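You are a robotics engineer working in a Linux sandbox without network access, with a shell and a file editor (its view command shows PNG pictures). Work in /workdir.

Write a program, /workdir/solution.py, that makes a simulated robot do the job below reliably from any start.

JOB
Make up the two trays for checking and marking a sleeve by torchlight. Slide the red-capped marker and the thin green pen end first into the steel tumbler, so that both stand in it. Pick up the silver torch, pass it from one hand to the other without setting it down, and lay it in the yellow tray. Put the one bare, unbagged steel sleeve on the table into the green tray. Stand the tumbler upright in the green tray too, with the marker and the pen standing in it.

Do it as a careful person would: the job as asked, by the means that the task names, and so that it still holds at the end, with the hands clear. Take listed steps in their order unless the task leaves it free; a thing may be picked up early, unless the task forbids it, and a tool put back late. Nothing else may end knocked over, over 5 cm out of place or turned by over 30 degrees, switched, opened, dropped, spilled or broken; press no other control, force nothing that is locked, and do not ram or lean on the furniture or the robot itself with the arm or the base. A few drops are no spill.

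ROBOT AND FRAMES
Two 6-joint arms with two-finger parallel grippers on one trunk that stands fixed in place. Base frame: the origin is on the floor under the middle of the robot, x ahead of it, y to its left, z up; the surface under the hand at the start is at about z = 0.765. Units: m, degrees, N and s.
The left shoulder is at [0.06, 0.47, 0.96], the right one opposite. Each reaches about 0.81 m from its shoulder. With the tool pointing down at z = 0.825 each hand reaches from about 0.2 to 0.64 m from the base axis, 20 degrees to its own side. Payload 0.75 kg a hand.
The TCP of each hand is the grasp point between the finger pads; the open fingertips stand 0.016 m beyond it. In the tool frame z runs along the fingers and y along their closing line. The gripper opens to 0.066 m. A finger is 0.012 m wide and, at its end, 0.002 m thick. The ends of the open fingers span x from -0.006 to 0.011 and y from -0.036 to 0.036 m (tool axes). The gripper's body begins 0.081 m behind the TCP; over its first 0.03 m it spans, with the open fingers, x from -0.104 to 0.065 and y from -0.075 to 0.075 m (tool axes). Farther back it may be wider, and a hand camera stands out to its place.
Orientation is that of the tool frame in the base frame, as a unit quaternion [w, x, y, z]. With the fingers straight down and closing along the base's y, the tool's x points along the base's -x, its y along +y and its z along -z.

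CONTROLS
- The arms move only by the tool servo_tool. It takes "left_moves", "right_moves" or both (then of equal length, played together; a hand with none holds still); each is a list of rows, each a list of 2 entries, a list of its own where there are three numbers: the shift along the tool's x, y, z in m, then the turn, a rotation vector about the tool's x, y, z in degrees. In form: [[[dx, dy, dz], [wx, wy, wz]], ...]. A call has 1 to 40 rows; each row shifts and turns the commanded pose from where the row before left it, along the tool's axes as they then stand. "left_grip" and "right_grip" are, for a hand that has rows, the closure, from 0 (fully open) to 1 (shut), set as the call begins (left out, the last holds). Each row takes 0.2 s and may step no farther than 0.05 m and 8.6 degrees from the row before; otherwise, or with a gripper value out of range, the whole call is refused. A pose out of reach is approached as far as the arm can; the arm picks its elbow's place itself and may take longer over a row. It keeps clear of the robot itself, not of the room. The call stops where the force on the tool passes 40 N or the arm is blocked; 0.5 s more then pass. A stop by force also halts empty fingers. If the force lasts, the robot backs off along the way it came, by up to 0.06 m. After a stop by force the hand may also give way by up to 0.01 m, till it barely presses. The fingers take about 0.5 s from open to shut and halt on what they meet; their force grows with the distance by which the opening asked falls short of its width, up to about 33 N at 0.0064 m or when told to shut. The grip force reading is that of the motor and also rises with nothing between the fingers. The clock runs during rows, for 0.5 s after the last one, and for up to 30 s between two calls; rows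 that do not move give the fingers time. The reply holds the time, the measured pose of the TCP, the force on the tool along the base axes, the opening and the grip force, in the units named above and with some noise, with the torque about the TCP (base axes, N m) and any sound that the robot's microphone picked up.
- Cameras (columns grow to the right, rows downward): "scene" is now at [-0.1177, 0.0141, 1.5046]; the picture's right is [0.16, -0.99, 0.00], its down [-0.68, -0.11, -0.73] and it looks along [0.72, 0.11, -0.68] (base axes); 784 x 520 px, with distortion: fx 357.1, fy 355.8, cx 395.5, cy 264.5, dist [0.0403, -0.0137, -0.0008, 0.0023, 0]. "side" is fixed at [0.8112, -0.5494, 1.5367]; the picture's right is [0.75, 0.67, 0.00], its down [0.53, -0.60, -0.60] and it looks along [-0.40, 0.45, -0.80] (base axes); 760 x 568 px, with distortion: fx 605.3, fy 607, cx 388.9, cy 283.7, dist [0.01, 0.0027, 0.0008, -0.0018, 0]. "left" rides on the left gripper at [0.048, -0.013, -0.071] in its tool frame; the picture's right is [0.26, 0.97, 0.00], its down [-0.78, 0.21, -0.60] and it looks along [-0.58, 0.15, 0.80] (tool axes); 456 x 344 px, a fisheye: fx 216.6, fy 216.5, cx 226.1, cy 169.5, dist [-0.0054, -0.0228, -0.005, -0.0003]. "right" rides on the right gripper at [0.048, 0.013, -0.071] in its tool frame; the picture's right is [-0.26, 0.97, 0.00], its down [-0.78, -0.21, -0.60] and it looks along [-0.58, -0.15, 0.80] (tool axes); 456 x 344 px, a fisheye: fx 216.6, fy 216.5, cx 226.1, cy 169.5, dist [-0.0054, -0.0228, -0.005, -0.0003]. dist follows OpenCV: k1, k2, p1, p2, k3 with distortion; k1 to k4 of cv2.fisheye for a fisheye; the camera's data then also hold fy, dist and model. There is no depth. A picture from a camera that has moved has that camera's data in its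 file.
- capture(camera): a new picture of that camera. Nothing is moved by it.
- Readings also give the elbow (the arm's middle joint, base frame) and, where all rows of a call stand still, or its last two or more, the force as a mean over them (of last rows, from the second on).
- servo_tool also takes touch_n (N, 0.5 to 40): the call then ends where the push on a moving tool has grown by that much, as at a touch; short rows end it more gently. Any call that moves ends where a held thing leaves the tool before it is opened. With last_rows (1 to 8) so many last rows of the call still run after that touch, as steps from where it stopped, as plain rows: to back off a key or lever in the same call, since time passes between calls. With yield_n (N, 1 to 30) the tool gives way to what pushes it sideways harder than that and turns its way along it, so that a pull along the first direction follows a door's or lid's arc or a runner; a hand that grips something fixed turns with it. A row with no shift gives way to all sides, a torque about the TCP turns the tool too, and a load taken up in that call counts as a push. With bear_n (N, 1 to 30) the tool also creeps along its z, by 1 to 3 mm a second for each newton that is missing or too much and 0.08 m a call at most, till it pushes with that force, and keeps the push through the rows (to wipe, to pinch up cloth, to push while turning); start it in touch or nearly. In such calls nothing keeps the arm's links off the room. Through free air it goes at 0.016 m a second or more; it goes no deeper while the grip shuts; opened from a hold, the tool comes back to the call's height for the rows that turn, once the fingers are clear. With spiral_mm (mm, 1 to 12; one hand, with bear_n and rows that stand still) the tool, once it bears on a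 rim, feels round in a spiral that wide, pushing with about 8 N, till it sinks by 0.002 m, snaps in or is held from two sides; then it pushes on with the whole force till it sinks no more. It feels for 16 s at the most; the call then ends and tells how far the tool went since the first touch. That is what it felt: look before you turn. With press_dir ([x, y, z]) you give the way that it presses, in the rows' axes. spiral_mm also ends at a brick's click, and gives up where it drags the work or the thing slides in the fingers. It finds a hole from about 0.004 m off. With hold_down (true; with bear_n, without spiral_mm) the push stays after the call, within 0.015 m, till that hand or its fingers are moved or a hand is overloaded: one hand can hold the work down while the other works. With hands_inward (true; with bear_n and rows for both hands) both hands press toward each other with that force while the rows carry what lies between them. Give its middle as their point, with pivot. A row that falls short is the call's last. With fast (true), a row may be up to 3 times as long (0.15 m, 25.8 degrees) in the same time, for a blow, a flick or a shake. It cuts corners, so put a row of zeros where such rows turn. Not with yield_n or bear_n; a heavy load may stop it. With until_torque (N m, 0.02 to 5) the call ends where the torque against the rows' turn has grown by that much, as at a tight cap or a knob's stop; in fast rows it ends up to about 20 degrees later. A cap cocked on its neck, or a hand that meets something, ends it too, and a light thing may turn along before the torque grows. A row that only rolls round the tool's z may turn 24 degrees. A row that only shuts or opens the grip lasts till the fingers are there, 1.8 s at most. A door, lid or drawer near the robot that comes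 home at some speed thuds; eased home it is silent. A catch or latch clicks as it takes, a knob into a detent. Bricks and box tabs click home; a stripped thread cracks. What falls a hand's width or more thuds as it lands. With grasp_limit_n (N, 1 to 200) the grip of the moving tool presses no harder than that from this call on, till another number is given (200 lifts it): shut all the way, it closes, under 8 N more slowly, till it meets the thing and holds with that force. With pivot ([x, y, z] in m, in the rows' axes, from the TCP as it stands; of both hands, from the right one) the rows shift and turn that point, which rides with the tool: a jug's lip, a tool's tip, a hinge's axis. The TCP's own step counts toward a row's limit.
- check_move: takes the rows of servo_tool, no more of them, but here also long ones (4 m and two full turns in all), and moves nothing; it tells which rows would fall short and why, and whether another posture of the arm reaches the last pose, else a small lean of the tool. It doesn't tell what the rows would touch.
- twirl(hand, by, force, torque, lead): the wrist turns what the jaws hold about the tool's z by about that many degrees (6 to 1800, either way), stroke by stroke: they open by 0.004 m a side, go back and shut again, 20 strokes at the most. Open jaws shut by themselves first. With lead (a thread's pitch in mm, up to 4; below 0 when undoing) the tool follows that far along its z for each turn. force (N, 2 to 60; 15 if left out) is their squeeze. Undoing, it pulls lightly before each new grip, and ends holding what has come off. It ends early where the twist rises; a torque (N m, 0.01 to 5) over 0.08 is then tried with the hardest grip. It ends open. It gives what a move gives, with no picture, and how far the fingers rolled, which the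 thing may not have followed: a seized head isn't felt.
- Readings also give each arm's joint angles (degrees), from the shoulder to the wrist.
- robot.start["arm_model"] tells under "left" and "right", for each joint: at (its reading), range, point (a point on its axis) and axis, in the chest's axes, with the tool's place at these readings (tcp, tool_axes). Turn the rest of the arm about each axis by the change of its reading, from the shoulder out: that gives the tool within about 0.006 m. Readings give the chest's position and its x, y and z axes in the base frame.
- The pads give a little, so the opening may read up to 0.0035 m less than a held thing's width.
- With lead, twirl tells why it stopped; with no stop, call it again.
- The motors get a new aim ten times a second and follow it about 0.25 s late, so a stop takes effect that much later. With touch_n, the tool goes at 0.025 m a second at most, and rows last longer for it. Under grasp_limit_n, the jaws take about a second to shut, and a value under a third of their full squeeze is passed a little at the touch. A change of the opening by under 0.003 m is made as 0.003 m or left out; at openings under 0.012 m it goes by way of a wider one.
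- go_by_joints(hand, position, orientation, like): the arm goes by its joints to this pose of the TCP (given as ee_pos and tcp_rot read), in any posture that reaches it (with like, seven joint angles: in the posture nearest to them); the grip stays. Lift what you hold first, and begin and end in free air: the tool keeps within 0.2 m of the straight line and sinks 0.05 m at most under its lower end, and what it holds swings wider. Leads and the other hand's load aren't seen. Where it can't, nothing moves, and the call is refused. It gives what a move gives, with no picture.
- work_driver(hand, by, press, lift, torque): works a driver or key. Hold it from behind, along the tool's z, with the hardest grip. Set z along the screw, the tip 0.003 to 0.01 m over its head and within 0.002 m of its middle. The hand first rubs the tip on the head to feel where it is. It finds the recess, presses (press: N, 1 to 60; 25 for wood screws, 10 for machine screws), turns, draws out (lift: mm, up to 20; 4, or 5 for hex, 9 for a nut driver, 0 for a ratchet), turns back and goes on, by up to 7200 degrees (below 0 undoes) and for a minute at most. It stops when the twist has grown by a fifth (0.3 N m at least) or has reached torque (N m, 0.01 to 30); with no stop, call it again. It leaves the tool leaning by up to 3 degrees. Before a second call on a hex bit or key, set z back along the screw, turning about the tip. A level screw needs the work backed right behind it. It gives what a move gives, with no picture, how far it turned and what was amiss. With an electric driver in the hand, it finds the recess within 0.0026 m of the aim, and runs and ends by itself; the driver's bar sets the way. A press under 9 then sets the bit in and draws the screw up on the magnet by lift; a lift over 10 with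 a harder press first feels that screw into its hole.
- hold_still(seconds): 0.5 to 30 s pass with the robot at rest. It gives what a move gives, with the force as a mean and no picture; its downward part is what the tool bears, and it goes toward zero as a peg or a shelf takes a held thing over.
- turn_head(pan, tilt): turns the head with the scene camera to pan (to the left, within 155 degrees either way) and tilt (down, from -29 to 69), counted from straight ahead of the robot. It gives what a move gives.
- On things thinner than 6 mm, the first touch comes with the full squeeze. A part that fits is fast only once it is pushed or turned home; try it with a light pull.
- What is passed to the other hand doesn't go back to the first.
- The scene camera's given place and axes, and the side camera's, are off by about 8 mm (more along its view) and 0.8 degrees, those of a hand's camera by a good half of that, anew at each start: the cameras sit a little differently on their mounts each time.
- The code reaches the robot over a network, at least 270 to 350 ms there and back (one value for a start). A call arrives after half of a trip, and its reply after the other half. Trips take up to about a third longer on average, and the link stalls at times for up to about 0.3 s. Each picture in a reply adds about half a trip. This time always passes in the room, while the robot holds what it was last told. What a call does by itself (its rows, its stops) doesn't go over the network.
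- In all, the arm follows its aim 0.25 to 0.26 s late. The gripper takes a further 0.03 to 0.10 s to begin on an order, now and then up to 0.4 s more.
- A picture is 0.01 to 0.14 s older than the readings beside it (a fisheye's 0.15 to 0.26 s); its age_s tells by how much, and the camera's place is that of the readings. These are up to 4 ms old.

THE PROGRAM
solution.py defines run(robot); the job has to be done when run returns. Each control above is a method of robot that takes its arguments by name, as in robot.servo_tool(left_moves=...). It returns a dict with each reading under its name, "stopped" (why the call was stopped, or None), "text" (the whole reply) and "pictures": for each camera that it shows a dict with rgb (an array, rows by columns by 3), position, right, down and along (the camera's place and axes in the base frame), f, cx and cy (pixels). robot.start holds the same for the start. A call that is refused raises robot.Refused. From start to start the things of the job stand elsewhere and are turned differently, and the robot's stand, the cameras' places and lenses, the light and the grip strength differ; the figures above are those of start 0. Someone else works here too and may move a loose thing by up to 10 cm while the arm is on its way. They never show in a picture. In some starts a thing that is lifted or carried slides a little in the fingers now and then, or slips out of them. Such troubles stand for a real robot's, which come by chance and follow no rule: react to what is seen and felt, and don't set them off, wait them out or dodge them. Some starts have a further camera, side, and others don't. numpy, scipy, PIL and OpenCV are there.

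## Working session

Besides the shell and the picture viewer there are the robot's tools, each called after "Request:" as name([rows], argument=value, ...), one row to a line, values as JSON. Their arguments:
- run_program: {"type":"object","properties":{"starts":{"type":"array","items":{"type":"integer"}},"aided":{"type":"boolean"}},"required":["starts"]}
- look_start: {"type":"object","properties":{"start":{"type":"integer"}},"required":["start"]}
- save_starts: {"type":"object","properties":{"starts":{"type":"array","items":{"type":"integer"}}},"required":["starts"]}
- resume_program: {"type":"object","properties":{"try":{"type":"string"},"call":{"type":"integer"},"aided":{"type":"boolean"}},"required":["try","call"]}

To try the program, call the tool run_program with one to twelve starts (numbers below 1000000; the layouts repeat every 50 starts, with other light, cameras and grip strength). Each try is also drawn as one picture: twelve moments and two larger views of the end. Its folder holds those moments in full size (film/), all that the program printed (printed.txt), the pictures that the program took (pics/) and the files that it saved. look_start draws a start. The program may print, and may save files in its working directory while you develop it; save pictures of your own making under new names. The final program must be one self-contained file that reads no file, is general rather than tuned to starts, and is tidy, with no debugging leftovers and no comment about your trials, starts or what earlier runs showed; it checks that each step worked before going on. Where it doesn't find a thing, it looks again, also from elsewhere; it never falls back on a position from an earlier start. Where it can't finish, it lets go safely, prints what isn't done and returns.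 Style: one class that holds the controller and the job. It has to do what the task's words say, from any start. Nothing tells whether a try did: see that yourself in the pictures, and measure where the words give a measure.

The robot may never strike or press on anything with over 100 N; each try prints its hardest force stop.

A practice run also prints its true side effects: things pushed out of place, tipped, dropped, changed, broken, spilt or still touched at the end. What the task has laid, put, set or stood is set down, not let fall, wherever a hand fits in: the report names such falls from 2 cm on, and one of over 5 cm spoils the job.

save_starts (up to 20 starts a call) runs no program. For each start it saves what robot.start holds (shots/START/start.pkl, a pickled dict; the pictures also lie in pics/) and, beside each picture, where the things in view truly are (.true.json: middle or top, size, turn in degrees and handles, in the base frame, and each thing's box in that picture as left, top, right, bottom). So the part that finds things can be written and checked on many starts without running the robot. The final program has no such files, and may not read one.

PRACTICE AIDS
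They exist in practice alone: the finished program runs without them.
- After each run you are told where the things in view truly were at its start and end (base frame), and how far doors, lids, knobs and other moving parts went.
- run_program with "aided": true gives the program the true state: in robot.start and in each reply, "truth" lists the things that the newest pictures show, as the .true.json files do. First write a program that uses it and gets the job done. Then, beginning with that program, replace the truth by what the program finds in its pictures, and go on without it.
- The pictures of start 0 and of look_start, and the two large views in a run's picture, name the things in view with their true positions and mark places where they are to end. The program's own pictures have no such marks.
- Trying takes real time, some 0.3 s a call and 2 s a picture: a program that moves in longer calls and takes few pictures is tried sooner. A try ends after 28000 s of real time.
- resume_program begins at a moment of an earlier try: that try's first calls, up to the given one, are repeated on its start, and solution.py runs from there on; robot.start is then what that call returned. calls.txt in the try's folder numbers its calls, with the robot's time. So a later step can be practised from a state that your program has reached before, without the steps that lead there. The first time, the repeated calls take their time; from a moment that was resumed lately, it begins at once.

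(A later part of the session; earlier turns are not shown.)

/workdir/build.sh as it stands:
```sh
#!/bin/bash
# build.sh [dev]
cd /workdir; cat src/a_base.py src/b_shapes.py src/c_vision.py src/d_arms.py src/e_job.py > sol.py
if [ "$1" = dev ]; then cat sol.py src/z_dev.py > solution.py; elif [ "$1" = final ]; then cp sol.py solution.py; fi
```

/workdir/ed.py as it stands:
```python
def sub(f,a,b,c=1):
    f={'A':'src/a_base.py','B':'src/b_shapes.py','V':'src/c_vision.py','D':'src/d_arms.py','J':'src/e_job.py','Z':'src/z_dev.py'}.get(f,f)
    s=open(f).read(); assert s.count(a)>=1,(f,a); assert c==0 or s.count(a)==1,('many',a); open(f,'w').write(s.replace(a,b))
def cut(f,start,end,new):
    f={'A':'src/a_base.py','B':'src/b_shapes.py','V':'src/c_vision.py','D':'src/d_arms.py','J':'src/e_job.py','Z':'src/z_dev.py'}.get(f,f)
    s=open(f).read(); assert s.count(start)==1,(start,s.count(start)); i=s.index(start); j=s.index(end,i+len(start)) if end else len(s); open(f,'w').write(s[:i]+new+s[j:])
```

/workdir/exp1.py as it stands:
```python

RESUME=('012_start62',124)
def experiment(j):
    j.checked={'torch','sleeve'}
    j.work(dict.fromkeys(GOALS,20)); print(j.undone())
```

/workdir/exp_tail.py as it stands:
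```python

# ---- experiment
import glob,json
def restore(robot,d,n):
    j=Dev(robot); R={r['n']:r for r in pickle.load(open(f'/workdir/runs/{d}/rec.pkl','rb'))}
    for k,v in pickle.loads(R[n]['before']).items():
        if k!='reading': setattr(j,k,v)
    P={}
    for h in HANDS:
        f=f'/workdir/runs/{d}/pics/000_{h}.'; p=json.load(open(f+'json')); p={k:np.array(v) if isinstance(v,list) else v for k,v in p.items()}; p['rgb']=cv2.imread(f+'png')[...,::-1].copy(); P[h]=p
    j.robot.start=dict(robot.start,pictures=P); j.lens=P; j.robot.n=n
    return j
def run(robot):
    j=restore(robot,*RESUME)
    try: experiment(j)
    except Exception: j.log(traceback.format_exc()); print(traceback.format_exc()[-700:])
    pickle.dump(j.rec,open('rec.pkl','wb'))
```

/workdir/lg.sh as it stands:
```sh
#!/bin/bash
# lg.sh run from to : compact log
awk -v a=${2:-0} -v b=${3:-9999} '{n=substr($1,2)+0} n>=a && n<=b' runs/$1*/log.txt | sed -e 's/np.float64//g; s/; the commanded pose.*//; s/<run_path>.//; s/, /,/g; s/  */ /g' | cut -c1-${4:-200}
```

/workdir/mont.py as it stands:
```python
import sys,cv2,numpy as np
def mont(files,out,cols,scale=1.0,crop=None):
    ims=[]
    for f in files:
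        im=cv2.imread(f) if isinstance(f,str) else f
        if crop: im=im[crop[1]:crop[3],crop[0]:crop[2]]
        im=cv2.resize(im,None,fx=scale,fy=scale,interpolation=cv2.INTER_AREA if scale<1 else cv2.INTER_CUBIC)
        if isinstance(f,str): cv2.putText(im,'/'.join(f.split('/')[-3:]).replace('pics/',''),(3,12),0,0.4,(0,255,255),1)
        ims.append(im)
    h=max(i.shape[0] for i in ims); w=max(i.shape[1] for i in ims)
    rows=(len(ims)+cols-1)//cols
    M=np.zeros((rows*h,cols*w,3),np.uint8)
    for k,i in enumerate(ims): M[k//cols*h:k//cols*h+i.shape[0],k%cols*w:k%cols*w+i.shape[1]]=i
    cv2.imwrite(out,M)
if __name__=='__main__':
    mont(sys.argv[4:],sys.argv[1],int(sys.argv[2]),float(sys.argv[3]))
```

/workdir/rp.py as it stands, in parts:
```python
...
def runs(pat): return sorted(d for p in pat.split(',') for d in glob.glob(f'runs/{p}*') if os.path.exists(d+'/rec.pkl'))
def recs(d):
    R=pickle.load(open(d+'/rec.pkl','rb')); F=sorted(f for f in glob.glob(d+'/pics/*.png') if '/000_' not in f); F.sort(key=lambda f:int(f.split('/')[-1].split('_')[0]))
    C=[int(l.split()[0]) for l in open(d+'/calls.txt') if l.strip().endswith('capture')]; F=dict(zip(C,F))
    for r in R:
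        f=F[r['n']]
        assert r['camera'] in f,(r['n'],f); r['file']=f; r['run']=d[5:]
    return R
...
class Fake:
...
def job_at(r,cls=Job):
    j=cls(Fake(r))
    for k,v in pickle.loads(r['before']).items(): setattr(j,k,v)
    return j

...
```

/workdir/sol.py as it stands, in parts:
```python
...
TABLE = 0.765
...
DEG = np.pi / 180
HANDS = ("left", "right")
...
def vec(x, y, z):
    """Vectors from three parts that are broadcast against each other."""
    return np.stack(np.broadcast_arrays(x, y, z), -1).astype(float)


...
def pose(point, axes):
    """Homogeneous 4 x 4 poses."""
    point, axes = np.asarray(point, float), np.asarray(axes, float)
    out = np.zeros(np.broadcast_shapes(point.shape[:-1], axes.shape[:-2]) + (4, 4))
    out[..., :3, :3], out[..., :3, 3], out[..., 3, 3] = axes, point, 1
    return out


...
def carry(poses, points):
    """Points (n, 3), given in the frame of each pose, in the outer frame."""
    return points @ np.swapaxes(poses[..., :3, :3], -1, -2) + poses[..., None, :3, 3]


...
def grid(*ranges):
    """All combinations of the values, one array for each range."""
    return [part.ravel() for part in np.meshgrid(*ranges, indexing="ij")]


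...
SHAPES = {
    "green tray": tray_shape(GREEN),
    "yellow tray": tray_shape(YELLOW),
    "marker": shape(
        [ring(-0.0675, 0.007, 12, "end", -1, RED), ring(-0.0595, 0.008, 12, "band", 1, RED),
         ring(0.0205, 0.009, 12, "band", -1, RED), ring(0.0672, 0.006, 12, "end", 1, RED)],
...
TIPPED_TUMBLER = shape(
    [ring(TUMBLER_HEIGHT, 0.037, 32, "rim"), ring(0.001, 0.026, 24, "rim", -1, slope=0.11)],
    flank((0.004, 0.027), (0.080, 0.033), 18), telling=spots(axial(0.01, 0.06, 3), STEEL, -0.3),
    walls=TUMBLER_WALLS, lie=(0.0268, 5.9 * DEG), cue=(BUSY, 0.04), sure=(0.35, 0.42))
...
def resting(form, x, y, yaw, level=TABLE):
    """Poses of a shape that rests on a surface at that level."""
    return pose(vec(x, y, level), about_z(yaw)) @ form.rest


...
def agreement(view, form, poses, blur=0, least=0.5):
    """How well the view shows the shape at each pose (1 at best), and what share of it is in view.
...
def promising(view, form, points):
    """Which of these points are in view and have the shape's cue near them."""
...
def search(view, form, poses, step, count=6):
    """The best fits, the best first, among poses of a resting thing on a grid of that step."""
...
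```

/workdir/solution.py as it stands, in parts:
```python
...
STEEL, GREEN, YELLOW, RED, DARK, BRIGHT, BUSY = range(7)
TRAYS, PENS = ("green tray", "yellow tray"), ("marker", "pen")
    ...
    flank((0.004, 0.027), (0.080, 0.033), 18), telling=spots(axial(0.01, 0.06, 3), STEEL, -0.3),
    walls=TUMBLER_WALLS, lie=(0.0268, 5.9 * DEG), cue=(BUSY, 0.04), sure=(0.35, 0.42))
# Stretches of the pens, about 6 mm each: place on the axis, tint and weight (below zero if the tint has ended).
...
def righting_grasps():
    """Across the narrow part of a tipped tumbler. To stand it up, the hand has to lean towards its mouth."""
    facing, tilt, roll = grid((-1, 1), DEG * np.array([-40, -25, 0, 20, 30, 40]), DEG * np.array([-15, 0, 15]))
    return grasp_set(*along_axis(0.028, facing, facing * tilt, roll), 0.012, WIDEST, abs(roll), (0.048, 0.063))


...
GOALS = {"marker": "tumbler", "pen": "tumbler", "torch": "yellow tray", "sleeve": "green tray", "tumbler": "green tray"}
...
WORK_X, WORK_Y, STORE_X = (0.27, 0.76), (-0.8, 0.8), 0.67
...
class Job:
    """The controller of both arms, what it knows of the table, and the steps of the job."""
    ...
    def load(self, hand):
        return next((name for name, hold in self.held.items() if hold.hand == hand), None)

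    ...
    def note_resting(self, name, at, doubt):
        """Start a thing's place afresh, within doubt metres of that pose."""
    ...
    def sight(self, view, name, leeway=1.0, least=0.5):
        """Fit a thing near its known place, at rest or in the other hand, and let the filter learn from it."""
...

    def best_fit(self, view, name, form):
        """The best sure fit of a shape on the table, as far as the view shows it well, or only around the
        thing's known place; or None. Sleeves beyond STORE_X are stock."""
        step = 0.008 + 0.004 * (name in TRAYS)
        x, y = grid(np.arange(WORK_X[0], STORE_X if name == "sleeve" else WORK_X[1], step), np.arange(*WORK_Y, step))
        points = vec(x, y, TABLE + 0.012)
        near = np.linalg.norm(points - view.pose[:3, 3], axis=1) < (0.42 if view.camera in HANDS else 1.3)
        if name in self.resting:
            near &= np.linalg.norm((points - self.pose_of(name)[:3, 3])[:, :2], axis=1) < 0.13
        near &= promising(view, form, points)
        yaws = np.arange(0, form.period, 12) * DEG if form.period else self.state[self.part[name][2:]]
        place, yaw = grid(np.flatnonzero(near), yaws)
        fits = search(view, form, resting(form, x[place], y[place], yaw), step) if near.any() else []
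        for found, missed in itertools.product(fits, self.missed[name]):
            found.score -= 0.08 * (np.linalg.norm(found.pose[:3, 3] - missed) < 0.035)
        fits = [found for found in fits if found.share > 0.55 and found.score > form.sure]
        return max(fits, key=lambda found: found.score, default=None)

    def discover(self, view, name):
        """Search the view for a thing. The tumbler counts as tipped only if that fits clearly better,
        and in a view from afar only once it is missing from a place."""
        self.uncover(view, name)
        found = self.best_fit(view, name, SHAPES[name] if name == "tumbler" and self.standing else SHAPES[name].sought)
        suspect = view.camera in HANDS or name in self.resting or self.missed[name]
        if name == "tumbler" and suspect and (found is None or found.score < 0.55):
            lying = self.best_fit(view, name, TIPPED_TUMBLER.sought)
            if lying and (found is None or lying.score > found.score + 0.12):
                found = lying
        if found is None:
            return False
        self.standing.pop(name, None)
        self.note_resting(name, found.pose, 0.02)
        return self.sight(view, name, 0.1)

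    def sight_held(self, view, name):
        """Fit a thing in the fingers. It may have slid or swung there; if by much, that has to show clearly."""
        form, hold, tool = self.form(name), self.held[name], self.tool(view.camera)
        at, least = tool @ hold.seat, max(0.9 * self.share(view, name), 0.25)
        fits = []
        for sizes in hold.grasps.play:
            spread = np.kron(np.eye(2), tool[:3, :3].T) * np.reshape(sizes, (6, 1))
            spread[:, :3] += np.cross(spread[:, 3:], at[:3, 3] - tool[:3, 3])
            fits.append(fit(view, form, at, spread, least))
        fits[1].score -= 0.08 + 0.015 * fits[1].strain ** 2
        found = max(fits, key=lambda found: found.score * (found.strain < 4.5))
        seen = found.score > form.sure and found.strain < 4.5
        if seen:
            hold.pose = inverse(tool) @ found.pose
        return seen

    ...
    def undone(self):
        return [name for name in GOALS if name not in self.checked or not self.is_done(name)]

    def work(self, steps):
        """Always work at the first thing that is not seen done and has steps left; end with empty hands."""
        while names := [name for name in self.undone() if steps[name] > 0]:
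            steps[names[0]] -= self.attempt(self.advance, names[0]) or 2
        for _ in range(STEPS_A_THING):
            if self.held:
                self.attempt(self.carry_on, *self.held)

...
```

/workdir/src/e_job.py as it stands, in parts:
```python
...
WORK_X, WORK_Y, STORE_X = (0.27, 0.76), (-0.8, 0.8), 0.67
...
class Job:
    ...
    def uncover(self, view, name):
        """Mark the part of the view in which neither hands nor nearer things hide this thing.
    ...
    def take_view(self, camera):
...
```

```bash
cd /workdir && python3 mont.py v/a.png 1 0.8 runs/015_start62/o126_scene.jpg; python3 mont.py v/b.png 3 0.55 runs/015_start62/o{130,154,156,182,200,218}_right.jpg; ./lg.sh 015_start62 170 360 150 | grep -E "tumbler (ok|MISS)|RECOVER" | cut -c1-150
```

```text
[173] tumbler ok [(0.43,1.0,2.0)] est-true [-32.2,-250.3,-0.2] tilt 84 TIPPED
[175] tumbler ok [(0.42,0.75,3.2)] est-true [-32.1,-249.4,-0.2] tilt 84 TIPPED
[178] tumbler ok [(0.49,0.45,0.3)] est-true [-33.0,-249.5,-0.2] tilt 84 TIPPED
[180] tumbler ok [(0.41,1.0,2.9)] est-true [-25.3,-245.8,3.8] tilt 84 TIPPED
[182] tumbler ok [(0.35,1.0,1.6),(0.64,0.5,1.6),(0.6,0.51,0.5),(0.43,0.56,0.5)] est-true [-22.2,-338.4,-0.2] tilt 84 TIPPED
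[184] tumbler ok [(0.24,1.0,2.5),(0.52,0.93,0.5),(0.5,0.53,0.7),(0.52,0.93,0.0)] est-true [-47.9,-349.1,-0.2] tilt 84 TIPPED
[186] tumbler ok [(0.59,0.7,3.7)] est-true [-57.2,-357.0,-0.2] tilt 84 TIPPED
[191] RECOVER the right hand closed to 0.000 m on the tumbler
[196] tumbler MISS [(0.04,0.91,1.2),(0.6,0.42,0.6),(0.54,0.47,1.7),(0.33,0.61,0.2)] est-true [-32.7,-289.3,-0.2] tilt 84 TIPPED
[198] tumbler ok [(0.83,0.62,3.7)] est-true [-71.6,-250.1,-0.2] tilt 84 TIPPED
[200] tumbler ok [(0.17,1.0,1.7),(0.56,0.5,0.1),(0.5,0.66,2.1),(0.44,0.66,0.2)] est-true [-139.9,-180.8,-0.2] tilt 84 TIPPED
[202] tumbler ok [(0.3,1.0,1.3),(0.58,0.86,3.3),(0.56,0.86,1.1),(0.56,0.75,1.3)] est-true [-36.9,-239.5,3.8] tilt 84 TIPPED
[204] tumbler ok [(0.45,1.0,1.6)] est-true [-33.5,-238.0,3.8] tilt 84 TIPPED
[209] RECOVER the right hand closed to 0.028 m on the tumbler
[214] tumbler MISS [(0.34,0.43,0.3),(0.64,0.44,0.0),(0.64,0.45,0.6),(0.48,0.36,0.0)] est-true [-33.5,-237.9,3.8] tilt 84 TIPPED
[216] tumbler ok [(0.41,1.0,2.8)] est-true [-32.1,-245.3,3.8] tilt 84 TIPPED
[218] tumbler ok [(0.42,1.0,3.5)] est-true [-20.9,-242.8,3.8] tilt 84 TIPPED
[220] tumbler ok [(0.57,1.0,3.6)] est-true [-15.4,-251.8,-0.2] tilt 84 TIPPED
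[223] RECOVER the right hand closed to 0.035 m on the tumbler
[228] tumbler MISS [(0.3,0.45,0.7),(0.6,0.46,0.1),(0.59,0.5,0.4),(0.52,0.47,0.8)] est-true [-15.4,-251.8,-0.2] tilt 84 TIPPED
[230] tumbler ok [(0.36,1.0,2.4)] est-true [-20.7,-248.4,3.8] tilt 84 TIPPED
[232] tumbler ok [(0.35,1.0,1.4)] est-true [-25.3,-248.1,3.8] tilt 84 TIPPED
[234] tumbler ok [(0.56,0.84,4.2)] est-true [-38.0,-246.2,3.8] tilt 84 TIPPED
[239] RECOVER the right hand closed to 0.031 m on the tumbler
[244] tumbler ok [(0.34,1.0,2.0),(0.54,1.0,0.8),(0.49,1.0,1.7),(0.52,1.0,0.7)] est-true [-36.2,-250.1,3.8] tilt 84 TIPPED
[246] tumbler ok [(0.44,1.0,3.3)] est-true [-39.9,-249.7,3.8] tilt 84 TIPPED
[248] tumbler ok [(0.36,1.0,0.7)] est-true [-38.7,-248.2,3.8] tilt 84 TIPPED
[253] RECOVER the right hand closed to 0.029 m on the tumbler
[258] tumbler ok [(0.43,1.0,1.7)] est-true [-35.1,-246.6,3.8] tilt 84 TIPPED
[260] tumbler ok [(0.57,0.96,4.5)] est-true [-23.2,-250.2,3.8] tilt 84 TIPPED
[262] tumbler ok [(0.49,1.0,2.3)] est-true [-21.1,-251.9,3.8] tilt 84 TIPPED
[267] RECOVER the right hand closed to 0.036 m on the tumbler
[272] tumbler ok [(0.26,1.0,1.6),(0.44,1.0,1.1),(0.39,1.0,1.4),(0.42,1.0,1.3)] est-true [-16.8,-159.9,-0.2] tilt 84 TIPPED
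[274] tumbler ok [(0.25,1.0,3.0),(0.64,0.41,1.5),(0.54,0.51,0.9),(0.48,0.6,0.3)] est-true [38.2,-243.1,-0.2] tilt 84 TIPPED
[274] RECOVER the right hand finds no grasp of the tumbler
[278] tumbler ok [(0.07,0.54,0.8),(0.51,0.42,0.3),(0.43,0.32,0.0),(0.41,0.61,0.5)] est-true [-49.3,-270.5,3.8] tilt 84 TIPPED
[280] tumbler ok [(0.38,0.99,3.0)] est-true [-57.0,-262.6,3.8] tilt 84 TIPPED
[282] tumbler MISS [(0.19,1.0,0.8),(0.37,1.0,0.7),(0.37,1.0,1.5),(0.25,1.0,1.3)] est-true [-57.1,-262.6,3.8] tilt 84 TIPPED
[284] tumbler ok [(0.38,1.0,0.9)] est-true [-60.0,-264.9,3.8] tilt 84 TIPPED
[286] tumbler ok [(0.5,1.0,1.7)] est-true [-63.3,-265.4,3.8] tilt 84 TIPPED
[288] tumbler ok [(0.45,1.0,3.2)] est-true [-54.1,-265.3,3.8] tilt 84 TIPPED
[290] tumbler ok [(0.49,1.0,0.6)] est-true [-53.2,-266.7,3.8] tilt 84 TIPPED
[294] RECOVER the right hand closed to 0.004 m on the tumbler
[300] tumbler ok [(0.1,1.0,5.1),(0.48,1.0,2.8),(0.47,1.0,2.0),(0.51,1.0,1.1)] est-true [-26.1,-145.6,3.8] tilt 84 TIPPED
[302] tumbler ok [(0.46,0.53,5.7),(0.47,0.96,0.7),(0.47,0.49,0.0),(0.48,0.96,0.2)] est-true [57.0,-216.7,-0.2] tilt 84 TIPPED
[302] RECOVER the right hand finds no grasp of the tumbler
[306] tumbler ok [(0.12,0.68,1.1),(0.68,0.6,0.8),(0.67,0.67,1.3),(0.65,0.6,0.9)] est-true [-57.7,-140.8,3.8] tilt 84 TIPPED
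[308] tumbler MISS [(0.39,1.0,5.2),(0.41,1.0,1.6),(0.4,0.65,1.0),(0.19,0.81,0.9)] est-true [-57.6,-140.7,3.8] tilt 84 TIPPED
[310] tumbler ok [(0.26,1.0,2.2),(0.63,0.64,0.6),(0.63,0.63,2.7),(0.62,0.66,0.9)] est-true [-89.3,-327.1,3.8] tilt 84 TIPPED
[313] tumbler ok [(0.09,1.0,2.4),(0.58,0.4,0.5),(0.55,0.5,0.6),(0.46,0.95,0.2)] est-true [-73.6,-315.9,-0.2] tilt 84 TIPPED
[316] tumbler ok [(0.37,1.0,3.3)] est-true [-82.0,-308.8,3.8] tilt 84 TIPPED
[321] RECOVER the right hand closed to 0.007 m on the tumbler
[327] tumbler ok [(-0.25,1.0,1.5),(0.45,1.0,2.0),(0.43,1.0,0.8),(0.53,1.0,1.3)] est-true [-32.8,-175.3,3.8] tilt 84 TIPPED
[329] tumbler ok [(0.2,1.0,2.5),(0.55,0.5,0.4),(0.5,0.88,0.7),(0.5,0.88,0.1)] est-true [-75.9,-345.1,-0.2] tilt 84 TIPPED
[331] tumbler ok [(0.44,0.83,5.1),(0.53,0.7,0.3),(0.46,0.49,1.1),(0.54,0.7,0.2)] est-true [43.8,-223.5,-0.2] tilt 84 TIPPED
[333] tumbler ok [(0.31,1.0,3.5),(0.66,0.5,0.4),(0.51,0.54,0.8),(0.45,0.58,0.3)] est-true [93.6,-282.9,16.5] tilt 84
[338] RECOVER the right hand met something before the torch
[343] tumbler MISS [(0.17,1.0,1.5),(0.47,0.63,0.5),(0.42,0.43,0.1),(0.32,0.65,0.3)] est-true [-20.1,-270.0,3.8] tilt 84 TIPPED
[345] tumbler ok [(0.68,0.97,4.7),(0.49,1.0,1.1),(0.46,0.71,0.6),(0.5,1.0,0.2)] est-true [59.1,-202.5,-0.2] tilt 84 TIPPED
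[347] tumbler ok [(0.47,0.87,0.9)] est-true [59.0,-203.0,-0.2] tilt 84 TIPPED
[349] tumbler ok [(0.2,0.64,3.8),(0.59,0.5,0.4),(0.57,0.52,0.5),(0.45,1.0,1.0)] est-true [-7.6,-0.4,-0.2] tilt 84 TIPPED
[351] tumbler ok [(0.27,1.0,1.9),(0.7,0.5,0.5),(0.7,0.49,2.5),(0.54,1.0,0.5)] est-true [-0.2,-2.9,-0.2] tilt 84 TIPPED
[353] tumbler ok [(0.65,1.0,0.9)] est-true [2.7,0.0,-0.2] tilt 84 TIPPED
[355] tumbler ok [(0.83,1.0,1.0)] est-true [3.4,1.3,-0.2] tilt 84 TIPPED
[357] tumbler ok [(0.67,1.0,0.3)] est-true [3.3,0.8,-0.2] tilt 84 TIPPED
[359] tumbler ok [(0.84,1.0,0.8)] est-true [3.4,1.6,-0.2] tilt 84 TIPPED
```

View /workdir/v/a.png

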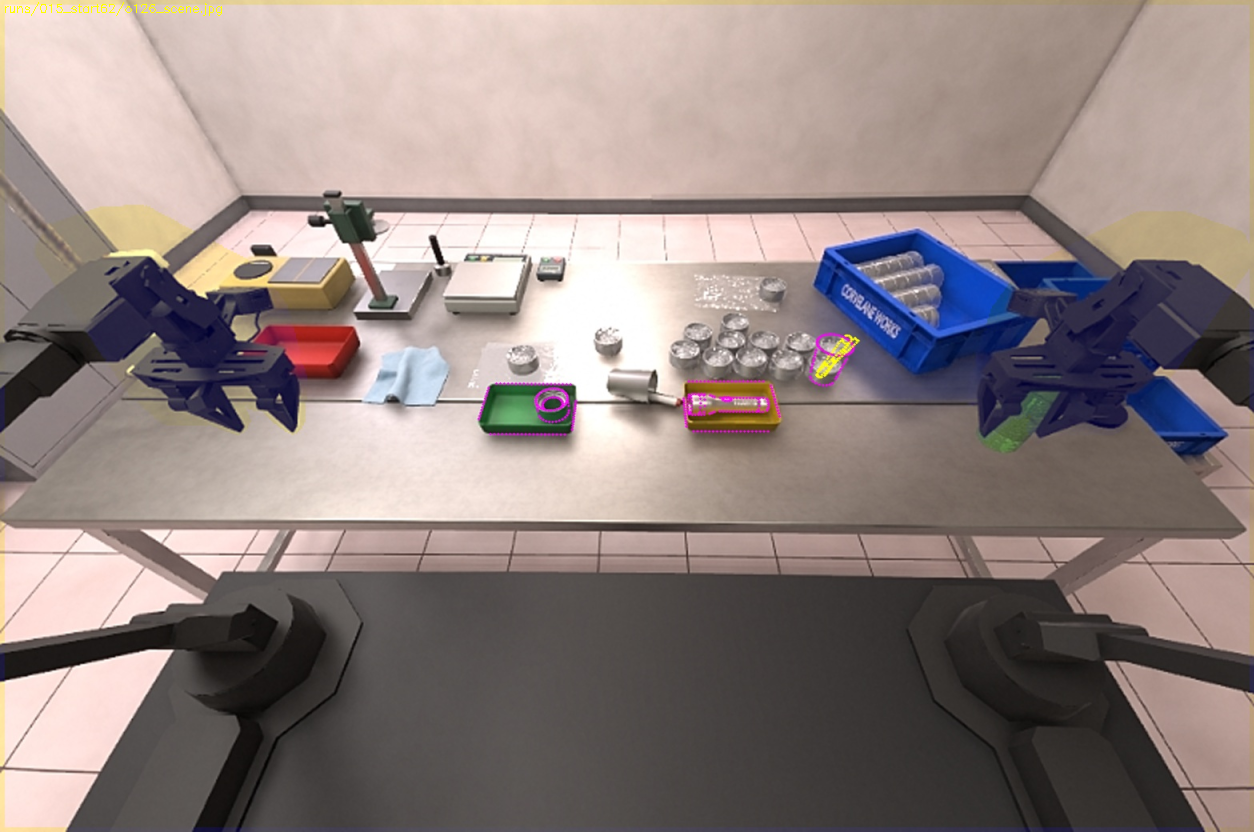

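View /workdir/v/b.png

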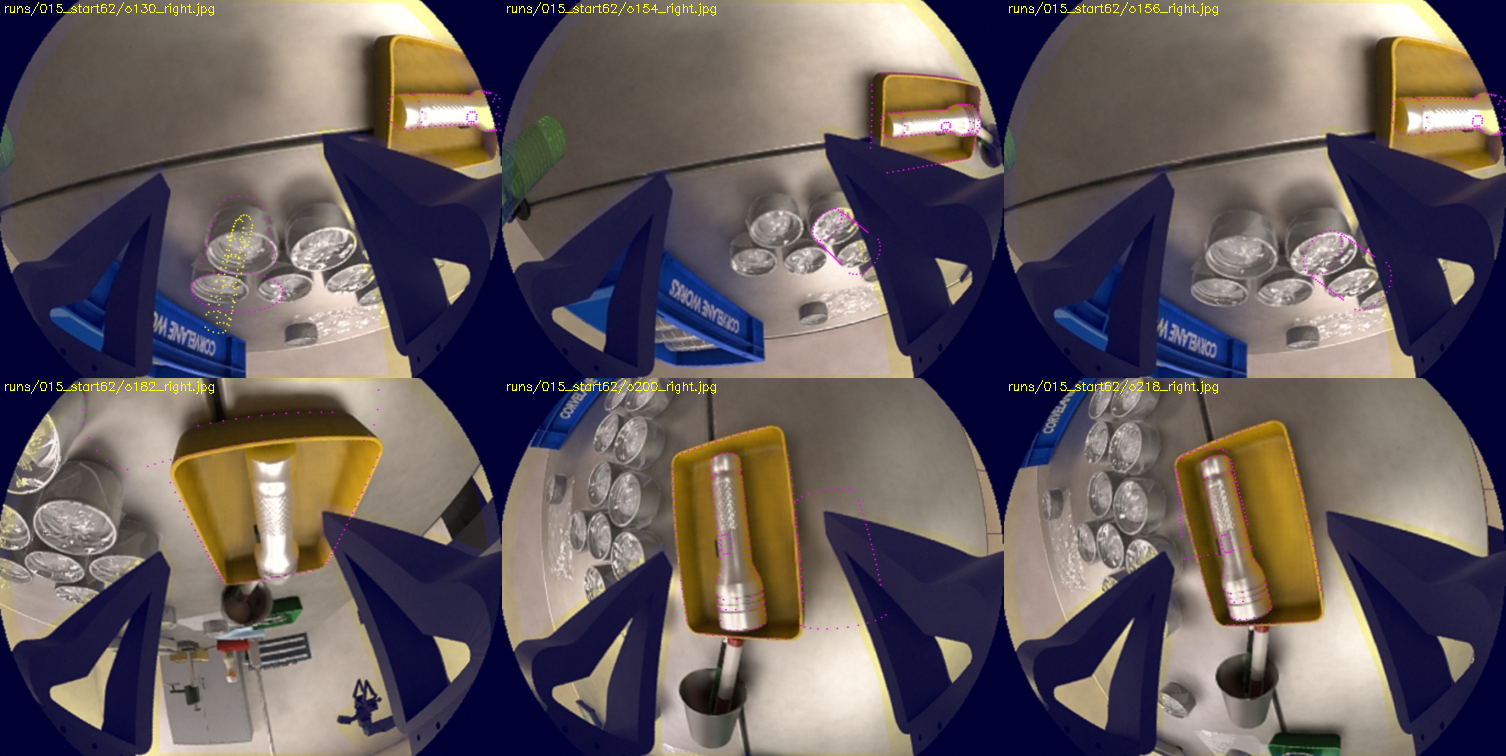

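```bash
cd /workdir && cat et.py | head -40; cat sc.py; cat ev0.py | head -30
```

```text
from rp import *
FALLEN = {"tumbler": pose(0.0268*UP, about_y(np.pi/2 - 5.9*DEG)), "sleeve": pose(0.033*UP, about_y(np.pi/2))}
name=sys.argv[2]; form=SHAPES[name]; import copy; f2=copy.copy(form.sought); f2.period=360
ims=[]
for d in runs(sys.argv[1]):
    if d.startswith('runs/013'): continue
    last={}; 
    for r in recs(d):
        T=r['truth'].get(name); b=pickle.loads(r['before'])
        if not T or name in b['held'] or r['n']<5: continue
        c=np.array(T['centre']); key=(r['camera'],tuple((c*30).round()),len(b['standing']),tuple((r['pose'][:3,3]*8).round()))
        if key in last or (abs(T['tilt'])<20 and name not in r['wanted']): continue
        last[key]=1
        j=job_at(r); v=j.take_view(r['camera']); v.pose=r['pose']; j.resting.add(name); j.state[j.part[name][:2]]=c[:2]; j.uncover(v,name)
        if r['camera']!='scene' and np.linalg.norm(c-v.pose[:3,3])>.4: continue
        x,y=grid(np.arange(-.1,.1,.008)+c[0],np.arange(-.1,.1,.008)+c[1]); t0=time.time()
        up=[f for f in search(v,form,resting(name,x,y,0*x),.008) if f.share>.55]
        p,yaw=grid(np.arange(len(x)),np.arange(30)*12*DEG)
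        ly=[f for f in search(v,f2,pose(vec(x[p],y[p],TABLE),about_z(yaw))@FALLEN[name],.008) if f.share>.55]
        def s(F):
            if not F: return '-'
            return '%.2f %s'%(F[0].score,((carry(F[0].pose,np.array([[0,0,form.walls[-1,0]/2]]))[0]-c)*1000).round())
        print(d[5:],r['n'],r['camera'],'tilt',T['tilt'],'up',s(up),'ly',s(ly),'%.1fs'%(time.time()-t0),flush=True)
import re,glob,sys,numpy as np
D={}
for d in sorted(sum([glob.glob(f'runs/{p}*') for p in sys.argv[1].split(',')],[])):
    for l in open(d+'/log.txt'):
        m=re.match(r'\[(\d+)\] LOOK (\w+)',l)
        if m: cam='scene' if m[2]=='scene' else 'hand'; continue
        m=re.match(r'\[(\d+)\] +([a-z ]+) (ok|MISS) (\[.*?\]) .*est-true (\[.*?\]) tilt (\S+)( held)?',l)
        if not m: continue
        F=eval(m[4]); e=np.array(eval(m[5]))
        if not F: continue
        n=m[2]; good=np.linalg.norm(e)<(40 if cam=='scene' else 15) and (n not in('tumbler','sleeve') or m[7] or abs(float(m[6]))<8)
        if n in('pen','marker') and float(m[6])>30 and not m[7]: continue
        D.setdefault((n,cam,'held' if m[7] else 'rest',bool(good),m[3]),[]).append(F[-1][0] if m[3]=='ok' else F[0][0])
for k in sorted(D): print(k,len(D[k]),np.percentile(D[k],[0,2,10,50,100]).round(2))
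import sys,time,json,pickle,glob
from sol import *
from mont import mont
np.set_printoptions(precision=2,suppress=True,linewidth=170)
NAMES={'marker pen':'marker','pen':'pen','torch':'torch','bare steel sleeve':'sleeve','steel tumbler':'tumbler','green bore-ok tray':'green tray','yellow sample tray':'yellow tray'}
def truth_of(L):
    return {NAMES[t['name']]:resting(SHAPES[NAMES[t['name']]],*(t.get('centre') or t['top'])[:2],t['yaw']*DEG) for t in L if t['name'] in NAMES}
def start_truth(s):
    T={}
    for c in('scene','left','right','side'): T.update(truth_of(json.load(open(f'shots/{s%50}/pics/000_{c}.true.json'))['things']))
    return T
def loadpic(f):
    p=json.load(open(f[:-3]+'json')); p={k:np.array(v) if isinstance(v,list) else v for k,v in p.items()}; p['rgb']=cv2.imread(f)[...,::-1].copy(); return p
def draw(view,things,sc=2,im=None,col=(255,0,255)):
    if im is None:
        im=cv2.resize(view.lens['rgb'][...,::-1],None,fx=sc,fy=sc,interpolation=cv2.INTER_CUBIC)
    for n,at in things.items():
        P=marks(view,SHAPES[n],at)[0]
        for u in pixels(view.lens,carry(inverse(view.pose)@at,P)): cv2.circle(im,tuple((((u+.5)*sc-.5)*8).round().astype(int).tolist()),8,col,-1,cv2.LINE_AA,3)
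    return im
def crop(view,im,at,sc,size):
    u=pixels(view.lens,carry(inverse(view.pose),at[None,:3,3]))[0]*sc
    return cv2.getRectSubPix(im,size,(float(u[0]),float(u[1])))
def heads():
    return [(int(f.split('start')[1].split('/')[0]),f) for f in sorted(glob.glob('runs/00[78]_*/pics/*_scene.png')) if '/000_' not in f]
```

```bash
cd /workdir && python3 sc.py 012,014 | grep -E "tumbler"; cat > et3.py <<'EOF'
from rp import *
# tipped search everywhere in the view: top scores, split by share, true or false
def cands(j,v,form,xmax):
    step=.008; x,y=grid(np.arange(WORK_X[0],xmax,step),np.arange(*WORK_Y,step)); pts=vec(x,y,TABLE+.012)
    near=np.linalg.norm(pts-v.pose[:3,3],axis=1)<(.42 if v.camera in HANDS else 1.3); near&=promising(v,form,pts)
    if not near.any(): return []
    yaws=np.arange(0,form.period,12)*DEG if form.period else [0]
    p,yaw=grid(np.flatnonzero(near),yaws); P=resting(form,x[p],y[p],yaw)
    sh=agreement(v,form,P)[1]; P=P[sh>.7]
    return search(v,form,P,step) if len(P) else []
out=[]
for d in runs(sys.argv[1]):
    last={}
    for r in recs(d) if not d.startswith('runs/015') else []:
        T=r['truth'].get('tumbler'); b=pickle.loads(r['before'])
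        if 'tumbler' in b['held'] or r['n']<5: continue
        tip=bool(T) and abs(T['tilt'])>60
        if not tip and (r['n']//2)%int(sys.argv[2]): continue
        key=(r['camera'],tuple((r['pose'][:3,3]*15).round()),tip,len(b['standing']))
        if key in last: continue
        last[key]=1
        j=job_at(r); v=j.take_view(r['camera']); v.pose=r['pose']; j.resting.discard('tumbler'); j.uncover(v,'tumbler')
        c=np.array(T['centre']) if T else np.zeros(3); res=[]
        for form in (TIPPED_TUMBLER.sought,SHAPES['tumbler'].sought):
            F=[f for f in cands(j,v,form,.67) if f.share>.7]
            e=[np.linalg.norm(carry(f.pose,np.array([[0,0,.048]]))[0]-c) for f in F]
            res.append((max([f.score for f,k in zip(F,e) if k<.035],default=0),max([f.score for f,k in zip(F,e) if k>=.035],default=0)))
        print(d[5:],r['n'],r['camera'],'TIP' if tip else 'up','tipped at/off %.2f %.2f  upright at/off %.2f %.2f'%(*res[0],*res[1]),flush=True)
EOF
(timeout 550 python3 et3.py 012_start62,012_start58,012_start54 4 > e1.txt & timeout 550 python3 et3.py 014 5 > e2.txt; wait); grep TIP e1.txt; python3 - <<'EOF'
import numpy as np
L=[l.split() for f in('/workdir/e1.txt','/workdir/e2.txt') for l in open(f)]
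for cam in(1,0):
    A=np.array([[float(l[k]) for k in(6,7,10,11)] for l in L if l[3]=='up' and (l[2]=='scene')==cam])
    print('scene' if cam else 'hand',len(A)); print(np.percentile(A,[0,10,50,90,98,100],axis=0).round(2))
EOF
```

```text
('tumbler', 'hand', 'held', False, 'ok') 2 [0.47 0.47 0.47 0.49 0.51]
('tumbler', 'hand', 'held', True, 'ok') 31 [0.5  0.51 0.55 0.69 0.87]
('tumbler', 'hand', 'rest', False, 'MISS') 309 [-0.05 -0.04  0.04  0.22  0.39]
('tumbler', 'hand', 'rest', False, 'ok') 118 [0.35 0.35 0.36 0.41 0.76]
('tumbler', 'hand', 'rest', True, 'MISS') 4 [0.17 0.18 0.22 0.34 0.35]
('tumbler', 'hand', 'rest', True, 'ok') 421 [0.35 0.38 0.46 0.59 0.83]
('tumbler', 'scene', 'rest', False, 'MISS') 3 [0.22 0.22 0.23 0.28 0.32]
('tumbler', 'scene', 'rest', False, 'ok') 305 [0.36 0.39 0.42 0.48 0.65]
('tumbler', 'scene', 'rest', True, 'ok') 380 [0.48 0.49 0.53 0.62 0.79]
012_start54 182 scene TIP tipped at/off 0.70 0.53  upright at/off 0.00 0.30
012_start54 184 left TIP tipped at/off 0.00 0.58  upright at/off 0.00 0.36
012_start54 186 left TIP tipped at/off 0.00 0.57  upright at/off 0.00 0.35
012_start54 188 left TIP tipped at/off 0.00 0.45  upright at/off 0.00 0.35
012_start54 202 left TIP tipped at/off 0.00 0.54  upright at/off 0.00 0.29
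012_start54 246 left TIP tipped at/off 0.00 0.52  upright at/off 0.00 0.27
012_start54 248 left TIP tipped at/off 0.00 0.51  upright at/off 0.00 0.30
012_start54 276 left TIP tipped at/off 0.00 0.48  upright at/off 0.00 0.24
012_start54 296 left TIP tipped at/off 0.74 0.52  upright at/off 0.18 0.39
012_start54 298 left TIP tipped at/off 0.00 0.57  upright at/off 0.00 0.21
012_start54 300 left TIP tipped at/off 0.00 0.62  upright at/off 0.00 0.35
012_start54 312 left TIP tipped at/off 0.00 0.56  upright at/off 0.00 0.33
012_start54 314 left TIP tipped at/off 0.72 0.44  upright at/off 0.00 0.21
012_start54 316 left TIP tipped at/off 0.00 0.56  upright at/off 0.00 0.28
012_start54 322 scene TIP tipped at/off 0.70 0.57  upright at/off 0.00 0.25
012_start54 324 left TIP tipped at/off 0.65 0.53  upright at/off 0.00 0.25
012_start54 326 left TIP tipped at/off 0.60 0.43  upright at/off 0.00 0.25
012_start54 328 left TIP tipped at/off 0.00 0.45  upright at/off 0.00 0.23
012_start54 331 right TIP tipped at/off 0.00 0.45  upright at/off 0.00 0.21
012_start54 333 right TIP tipped at/off 0.00 0.55  upright at/off 0.00 0.26
012_start54 335 right TIP tipped at/off 0.00 0.43  upright at/off 0.00 0.14
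012_start54 338 scene TIP tipped at/off 0.72 0.53  upright at/off 0.00 0.34
012_start54 341 left TIP tipped at/off 0.00 0.42  upright at/off 0.00 0.21
012_start54 343 left TIP tipped at/off 0.00 0.46  upright at/off 0.00 0.21
012_start54 347 scene TIP tipped at/off 0.67 0.40  upright at/off 0.00 0.31
012_start54 351 left TIP tipped at/off 0.71 0.55  upright at/off 0.00 0.26
012_start54 353 left TIP tipped at/off 0.52 0.42  upright at/off 0.00 0.26
012_start54 355 left TIP tipped at/off 0.00 0.42  upright at/off 0.00 0.23
012_start54 357 left TIP tipped at/off 0.00 0.57  upright at/off 0.00 0.31
012_start54 359 left TIP tipped at/off 0.00 0.56  upright at/off 0.00 0.26
012_start54 384 left TIP tipped at/off 0.00 0.43  upright at/off 0.00 0.43
012_start54 395 left TIP tipped at/off 0.69 0.52  upright at/off 0.00 0.35
012_start54 403 left TIP tipped at/off 0.00 0.57  upright at/off 0.00 0.29
012_start54 405 left TIP tipped at/off 0.58 0.48  upright at/off 0.17 0.25
012_start54 479 left TIP tipped at/off 0.00 0.57  upright at/off 0.00 0.38
012_start54 483 left TIP tipped at/off 0.00 0.45  upright at/off 0.00 0.35
012_start54 485 left TIP tipped at/off 0.00 0.60  upright at/off 0.00 0.31
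012_start54 499 left TIP tipped at/off 0.00 0.46  upright at/off 0.00 0.28
012_start54 539 left TIP tipped at/off 0.00 0.60  upright at/off 0.00 0.27
012_start54 583 left TIP tipped at/off 0.00 0.41  upright at/off 0.00 0.38
012_start54 586 left TIP tipped at/off 0.70 0.55  upright at/off 0.26 0.30
012_start54 588 left TIP tipped at/off 0.00 0.48  upright at/off 0.00 0.42
012_start54 632 left TIP tipped at/off 0.00 0.50  upright at/off 0.00 0.17
012_start54 686 left TIP tipped at/off 0.68 0.68  upright at/off 0.00 0.32
012_start54 725 left TIP tipped at/off 0.74 0.49  upright at/off 0.00 0.31
012_start54 729 left TIP tipped at/off 0.81 0.64  upright at/off 0.00 0.26
012_start54 845 left TIP tipped at/off 0.00 0.54  upright at/off 0.00 0.31
012_start58 210 scene TIP tipped at/off 0.69 0.55  upright at/off 0.00 0.30
012_start58 213 left TIP tipped at/off 0.49 0.41  upright at/off 0.00 0.20
012_start58 215 left TIP tipped at/off 0.00 0.56  upright at/off 0.00 0.37
012_start58 217 left TIP tipped at/off 0.56 0.61  upright at/off 0.00 0.25
012_start58 219 left TIP tipped at/off 0.00 0.53  upright at/off 0.00 0.34
012_start58 225 left TIP tipped at/off 0.00 0.53  upright at/off 0.00 0.37
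012_start58 229 left TIP tipped at/off 0.00 0.53  upright at/off 0.00 0.30
012_start58 257 left TIP tipped at/off 0.00 0.43  upright at/off 0.18 0.25
012_start58 271 scene TIP tipped at/off 0.66 0.54  upright at/off 0.00 0.29
012_start58 337 left TIP tipped at/off 0.51 0.53  upright at/off 0.00 0.22
012_start58 345 left TIP tipped at/off 0.59 0.50  upright at/off 0.00 0.22
012_start58 351 scene TIP tipped at/off 0.69 0.54  upright at/off 0.00 0.28
012_start58 357 left TIP tipped at/off 0.00 0.56  upright at/off 0.00 0.27
012_start58 359 left TIP tipped at/off 0.00 0.48  upright at/off 0.00 0.31
012_start58 375 left TIP tipped at/off 0.00 0.41  upright at/off 0.00 0.44
012_start58 447 left TIP tipped at/off 0.00 0.42  upright at/off 0.00 0.42
012_start58 455 left TIP tipped at/off 0.42 0.41  upright at/off 0.00 0.17
012_start58 457 left TIP tipped at/off 0.00 0.44  upright at/off 0.00 0.34
012_start58 459 left TIP tipped at/off 0.00 0.54  upright at/off 0.00 0.22
012_start58 469 left TIP tipped at/off 0.00 0.39  upright at/off 0.00 0.27
012_start58 588 left TIP tipped at/off 0.00 0.50  upright at/off 0.00 0.33
012_start58 596 left TIP tipped at/off 0.00 0.43  upright at/off 0.00 0.22
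012_start58 611 left TIP tipped at/off 0.00 0.45  upright at/off 0.00 0.25
012_start58 613 left TIP tipped at/off 0.00 0.46  upright at/off 0.00 0.27
012_start58 699 left TIP tipped at/off 0.00 0.45  upright at/off 0.00 0.27
012_start62 124 scene TIP tipped at/off 0.63 0.55  upright at/off 0.00 0.27
012_start62 126 right TIP tipped at/off 0.00 0.42  upright at/off 0.00 0.24
012_start62 128 right TIP tipped at/off 0.00 0.41  upright at/off 0.00 0.25
012_start62 136 right TIP tipped at/off 0.00 0.42  upright at/off 0.00 0.31
012_start62 150 right TIP tipped at/off 0.00 0.43  upright at/off 0.00 0.25
012_start62 152 right TIP tipped at/off 0.00 0.39  upright at/off 0.00 0.23
012_start62 158 right TIP tipped at/off 0.00 0.40  upright at/off 0.00 0.24
012_start62 166 right TIP tipped at/off 0.00 0.39  upright at/off 0.00 0.23
012_start62 222 right TIP tipped at/off 0.00 0.40  upright at/off 0.00 0.18
012_start62 224 right TIP tipped at/off 0.00 0.48  upright at/off 0.00 0.18
012_start62 232 scene TIP tipped at/off 0.67 0.48  upright at/off 0.00 0.24
012_start62 234 scene TIP tipped at/off 0.65 0.55  upright at/off 0.00 0.24
012_start62 236 left TIP tipped at/off 0.00 0.67  upright at/off 0.00 0.26
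012_start62 238 left TIP tipped at/off 0.00 0.49  upright at/off 0.00 0.24
012_start62 240 left TIP tipped at/off 0.00 0.40  upright at/off 0.00 0.17
012_start62 243 right TIP tipped at/off 0.00 0.46  upright at/off 0.00 0.20
012_start62 245 right TIP tipped at/off 0.00 0.51  upright at/off 0.00 0.25
012_start62 247 right TIP tipped at/off 0.00 0.40  upright at/off 0.00 0.15
012_start62 250 scene TIP tipped at/off 0.65 0.56  upright at/off 0.00 0.28
012_start62 342 right TIP tipped at/off 0.00 0.40  upright at/off 0.00 0.26
012_start62 366 right TIP tipped at/off 0.00 0.39  upright at/off 0.00 0.26
012_start62 372 right TIP tipped at/off 0.00 0.37  upright at/off 0.00 0.25
012_start62 382 right TIP tipped at/off 0.00 0.43  upright at/off 0.00 0.31
012_start62 400 right TIP tipped at/off 0.00 0.39  upright at/off 0.00 0.23
012_start62 416 right TIP tipped at/off 0.00 0.56  upright at/off 0.00 0.37
012_start62 424 scene TIP tipped at/off 0.65 0.50  upright at/off 0.00 0.26
012_start62 426 scene TIP tipped at/off 0.64 0.58  upright at/off 0.00 0.22
012_start62 538 right TIP tipped at/off 0.00 0.39  upright at/off 0.00 0.26
scene 10
[[0.   0.53 0.36 0.22]
 [0.   0.53 0.4  0.25]
 [0.56 0.55 0.52 0.3 ]
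 [0.59 0.64 0.54 0.31]
 [0.6  0.65 0.54 0.32]
 [0.6  0.65 0.54 0.32]]
hand 51
[[0.   0.05 0.   0.  ]
 [0.   0.33 0.   0.  ]
 [0.   0.45 0.   0.24]
 [0.   0.57 0.57 0.36]
 [0.43 0.59 0.65 0.46]
 [0.45 0.6  0.67 0.52]]
```

```bash
cd /workdir && python3 - <<'EOF'
from ed import *
cut('J','    def discover(','    def sight_held','''    def discover(self, view, name):
        """Search the view for a thing. A tumbler that does not stand near its known place may lie there."""
        self.uncover(view, name)
        found = self.best_fit(view, name, SHAPES[name] if name == "tumbler" and self.standing else SHAPES[name].sought)
        if not found and name == "tumbler" and name in self.resting and (self.tipped or view.camera not in HANDS):
            found = self.best_fit(view, name, TIPPED_TUMBLER.sought, 0.8)
        if not found:
            return False
        self.standing.pop(name, None)
        self.note_resting(name, found.pose, 0.02)
        return self.sight(view, name, 0.1)

''')
cut('J','    def best_fit(','        points = vec(x, y, TABLE + 0.012)','''    def best_fit(self, view, name, form, share=0.55):
        """The best sure fit of a shape of which that share is in view, anywhere on the table or only around
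        the thing's known place; or None. The steel things beyond STORE_X are stock."""
        step, farthest = 0.008 + 0.004 * (name in TRAYS), STORE_X if name in ("sleeve", "tumbler") else WORK_X[1]
        x, y = grid(np.arange(WORK_X[0], farthest, step), np.arange(*WORK_Y, step))
''')
sub('J','found.share > 0.55 and','found.share > share and')
sub('B','cue=(BUSY, 0.04), sure=(0.35, 0.42))','cue=(BUSY, 0.04), sure=(0.45, 0.57))')
open('exp1.py','w').write('''
RESUME=('012_start62',124)
def experiment(j):
    j.checked={'torch','sleeve'}; j.note_resting('tumbler',pose((.613,.038,TABLE),np.eye(3)),.005)
    j.work(dict.fromkeys(GOALS,10)); print(j.undone())
''')
EOF
./build.sh dev; cat exp_tail.py exp1.py >> solution.py
```

```text
(no output)
```

Request:
resume_program(try="012_start62", call=124, aided=true)

```text
start 62: the program ran to its end; ended at 399 s after 37 calls; force stops 0; side effects: tumbler tipped; picture: runs/016_start62/film.png
truly, at the start (base frame, m): marker pen middle [0.471, -0.173, 0.774], turned 85.0 degrees; tumbler top [0.613, 0.038, 0.769], turned 143.0 degrees; pen middle [0.392, -0.281, 0.77], turned -8.0 degrees; torch middle [0.429, 0.195, 0.787], turned 84.0 degrees; yellow sample tray top [0.57, -0.2, 0.767], turned 90.0 degrees; bare steel sleeve middle [0.364, -0.019, 0.782], turned -26.0 degrees; green bore-ok tray top [0.56, 0.22, 0.767], turned 90.0 degrees; steel tumbler middle [0.613, 0.038, 0.814], turned 143.0 degrees; yellow sample tray middle [0.57, -0.2, 0.782], turned 90.0 degrees; green bore-ok tray middle [0.56, 0.22, 0.782], turned 90.0 degrees
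truly, at the end (base frame, m): marker pen middle [0.603, -0.033, 0.781], turned 72.0 degrees; tumbler top [0.634, 0.048, 0.793], turned 161.0 degrees; torch middle [0.574, -0.198, 0.787], turned 96.0 degrees; yellow sample tray top [0.57, -0.2, 0.767], turned 90.0 degrees; bare steel sleeve middle [0.568, 0.173, 0.786], turned 42.0 degrees; green bore-ok tray top [0.56, 0.22, 0.767], turned 90.0 degrees; steel tumbler middle [0.622, 0.006, 0.797], turned 161.0 degrees; green bore-ok tray middle [0.56, 0.22, 0.782], turned 90.0 degrees; bagged steel sleeve middle [0.715, 0.26, 0.785], turned 130.0 degrees; milky bag middle [0.719, 0.268, 0.766]; milky bag middle [0.716, 0.278, 0.767]; bagged steel sleeve middle [0.79, 0.066, 0.783], turned 47.0 degrees; lid middle [0.5, -0.72, 1.013], turned 90.0 degrees; yellow sample tray middle [0.57, -0.2, 0.782], turned 90.0 degrees; bagged steel sleeve middle [0.74, -0.115, 0.783], turned -70.0 degrees; green water bottle middle [0.5, -0.72, 0.891], turned 90.0 degrees
Setback: neither hand can take the tumbler.
Setback: neither hand can take the tumbler.
Setback: neither hand can take the tumbler.
Setback: neither hand can take the tumbler.
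['marker', 'pen', 'tumbler']
```

```bash
cd /workdir && python3 - <<'EOF'
from ed import *
sub('D','DEG * np.array([-40, -25, 0, 20, 30, 40]), DEG * np.array([-15, 0, 15]))','DEG * np.array([-40, -25, 0, 20, 30, 40]), DEG * np.arange(-2, 3) * 14)')
EOF
./build.sh; python3 - <<'EOF'
import pickle
import sys; sys.path.insert(0,'/workdir')
from rp import *
for d,n in(('012_start58',210),('012_start54',182)):
    R={r['n']:r for r in pickle.load(open(f'runs/{d}/rec.pkl','rb'))}
    b=pickle.loads(R[n]['before']); print({k:v for k,v in b.items() if k in('resting','held','torch_taker')},list(b['standing'])); print({k:(v['centre'],v['yaw'],v['tilt']) for k,v in R[n]['truth'].items()}); print(b['state'][-12:-9], Job(Fake(R[n])).part['tumbler'], b['state'][Job(Fake(R[n])).part['tumbler']])
EOF
cat > exp1.py <<'EOF'
RESUME=('012_start58',210)
def experiment(j):
    j.checked={'torch','sleeve'}; j.note_resting('tumbler',pose((.52,0,TABLE),np.eye(3)),.005)
    j.work(dict.fromkeys(GOALS,12)); print(j.undone())
EOF
./build.sh dev; cat exp_tail.py exp1.py >> solution.py
```

```text
{'resting': {'torch', 'tumbler', 'yellow tray', 'green tray', 'pen', 'sleeve'}, 'held': {}, 'torch_taker': 'right'} ['marker']
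{'marker': ([0.598, -0.022, 0.779], 36.0, 162), 'pen': ([0.597, -0.004, 0.778], -141.0, 20), 'torch': ([0.526, -0.283, 0.786], 102.0, 108), 'sleeve': ([0.546, 0.12, 0.786], -131.0, 0), 'tumbler': ([0.576, -0.035, 0.797], -51.0, 84), 'yellow tray': ([0.521, -0.278, 0.782], -75.0, 0)}
[ 0.    0.01 -0.01] [15 16 17] [0.52 0.   0.03]
{'resting': {'torch', 'tumbler', 'yellow tray', 'green tray', 'sleeve'}, 'held': {}, 'torch_taker': 'right'} ['marker', 'pen']
{'marker': ([0.384, 0.18, 0.78], 106.0, 148), 'pen': ([0.399, 0.179, 0.777], 106.0, 92), 'torch': ([0.579, -0.194, 0.787], 95.0, 108), 'sleeve': ([0.564, 0.176, 0.786], 36.0, 0), 'tumbler': ([0.383, 0.208, 0.797], 16.0, 84)}
[ 0.01  0.01 -0.01] [15 16 17] [0.56 0.26 0.78]
```

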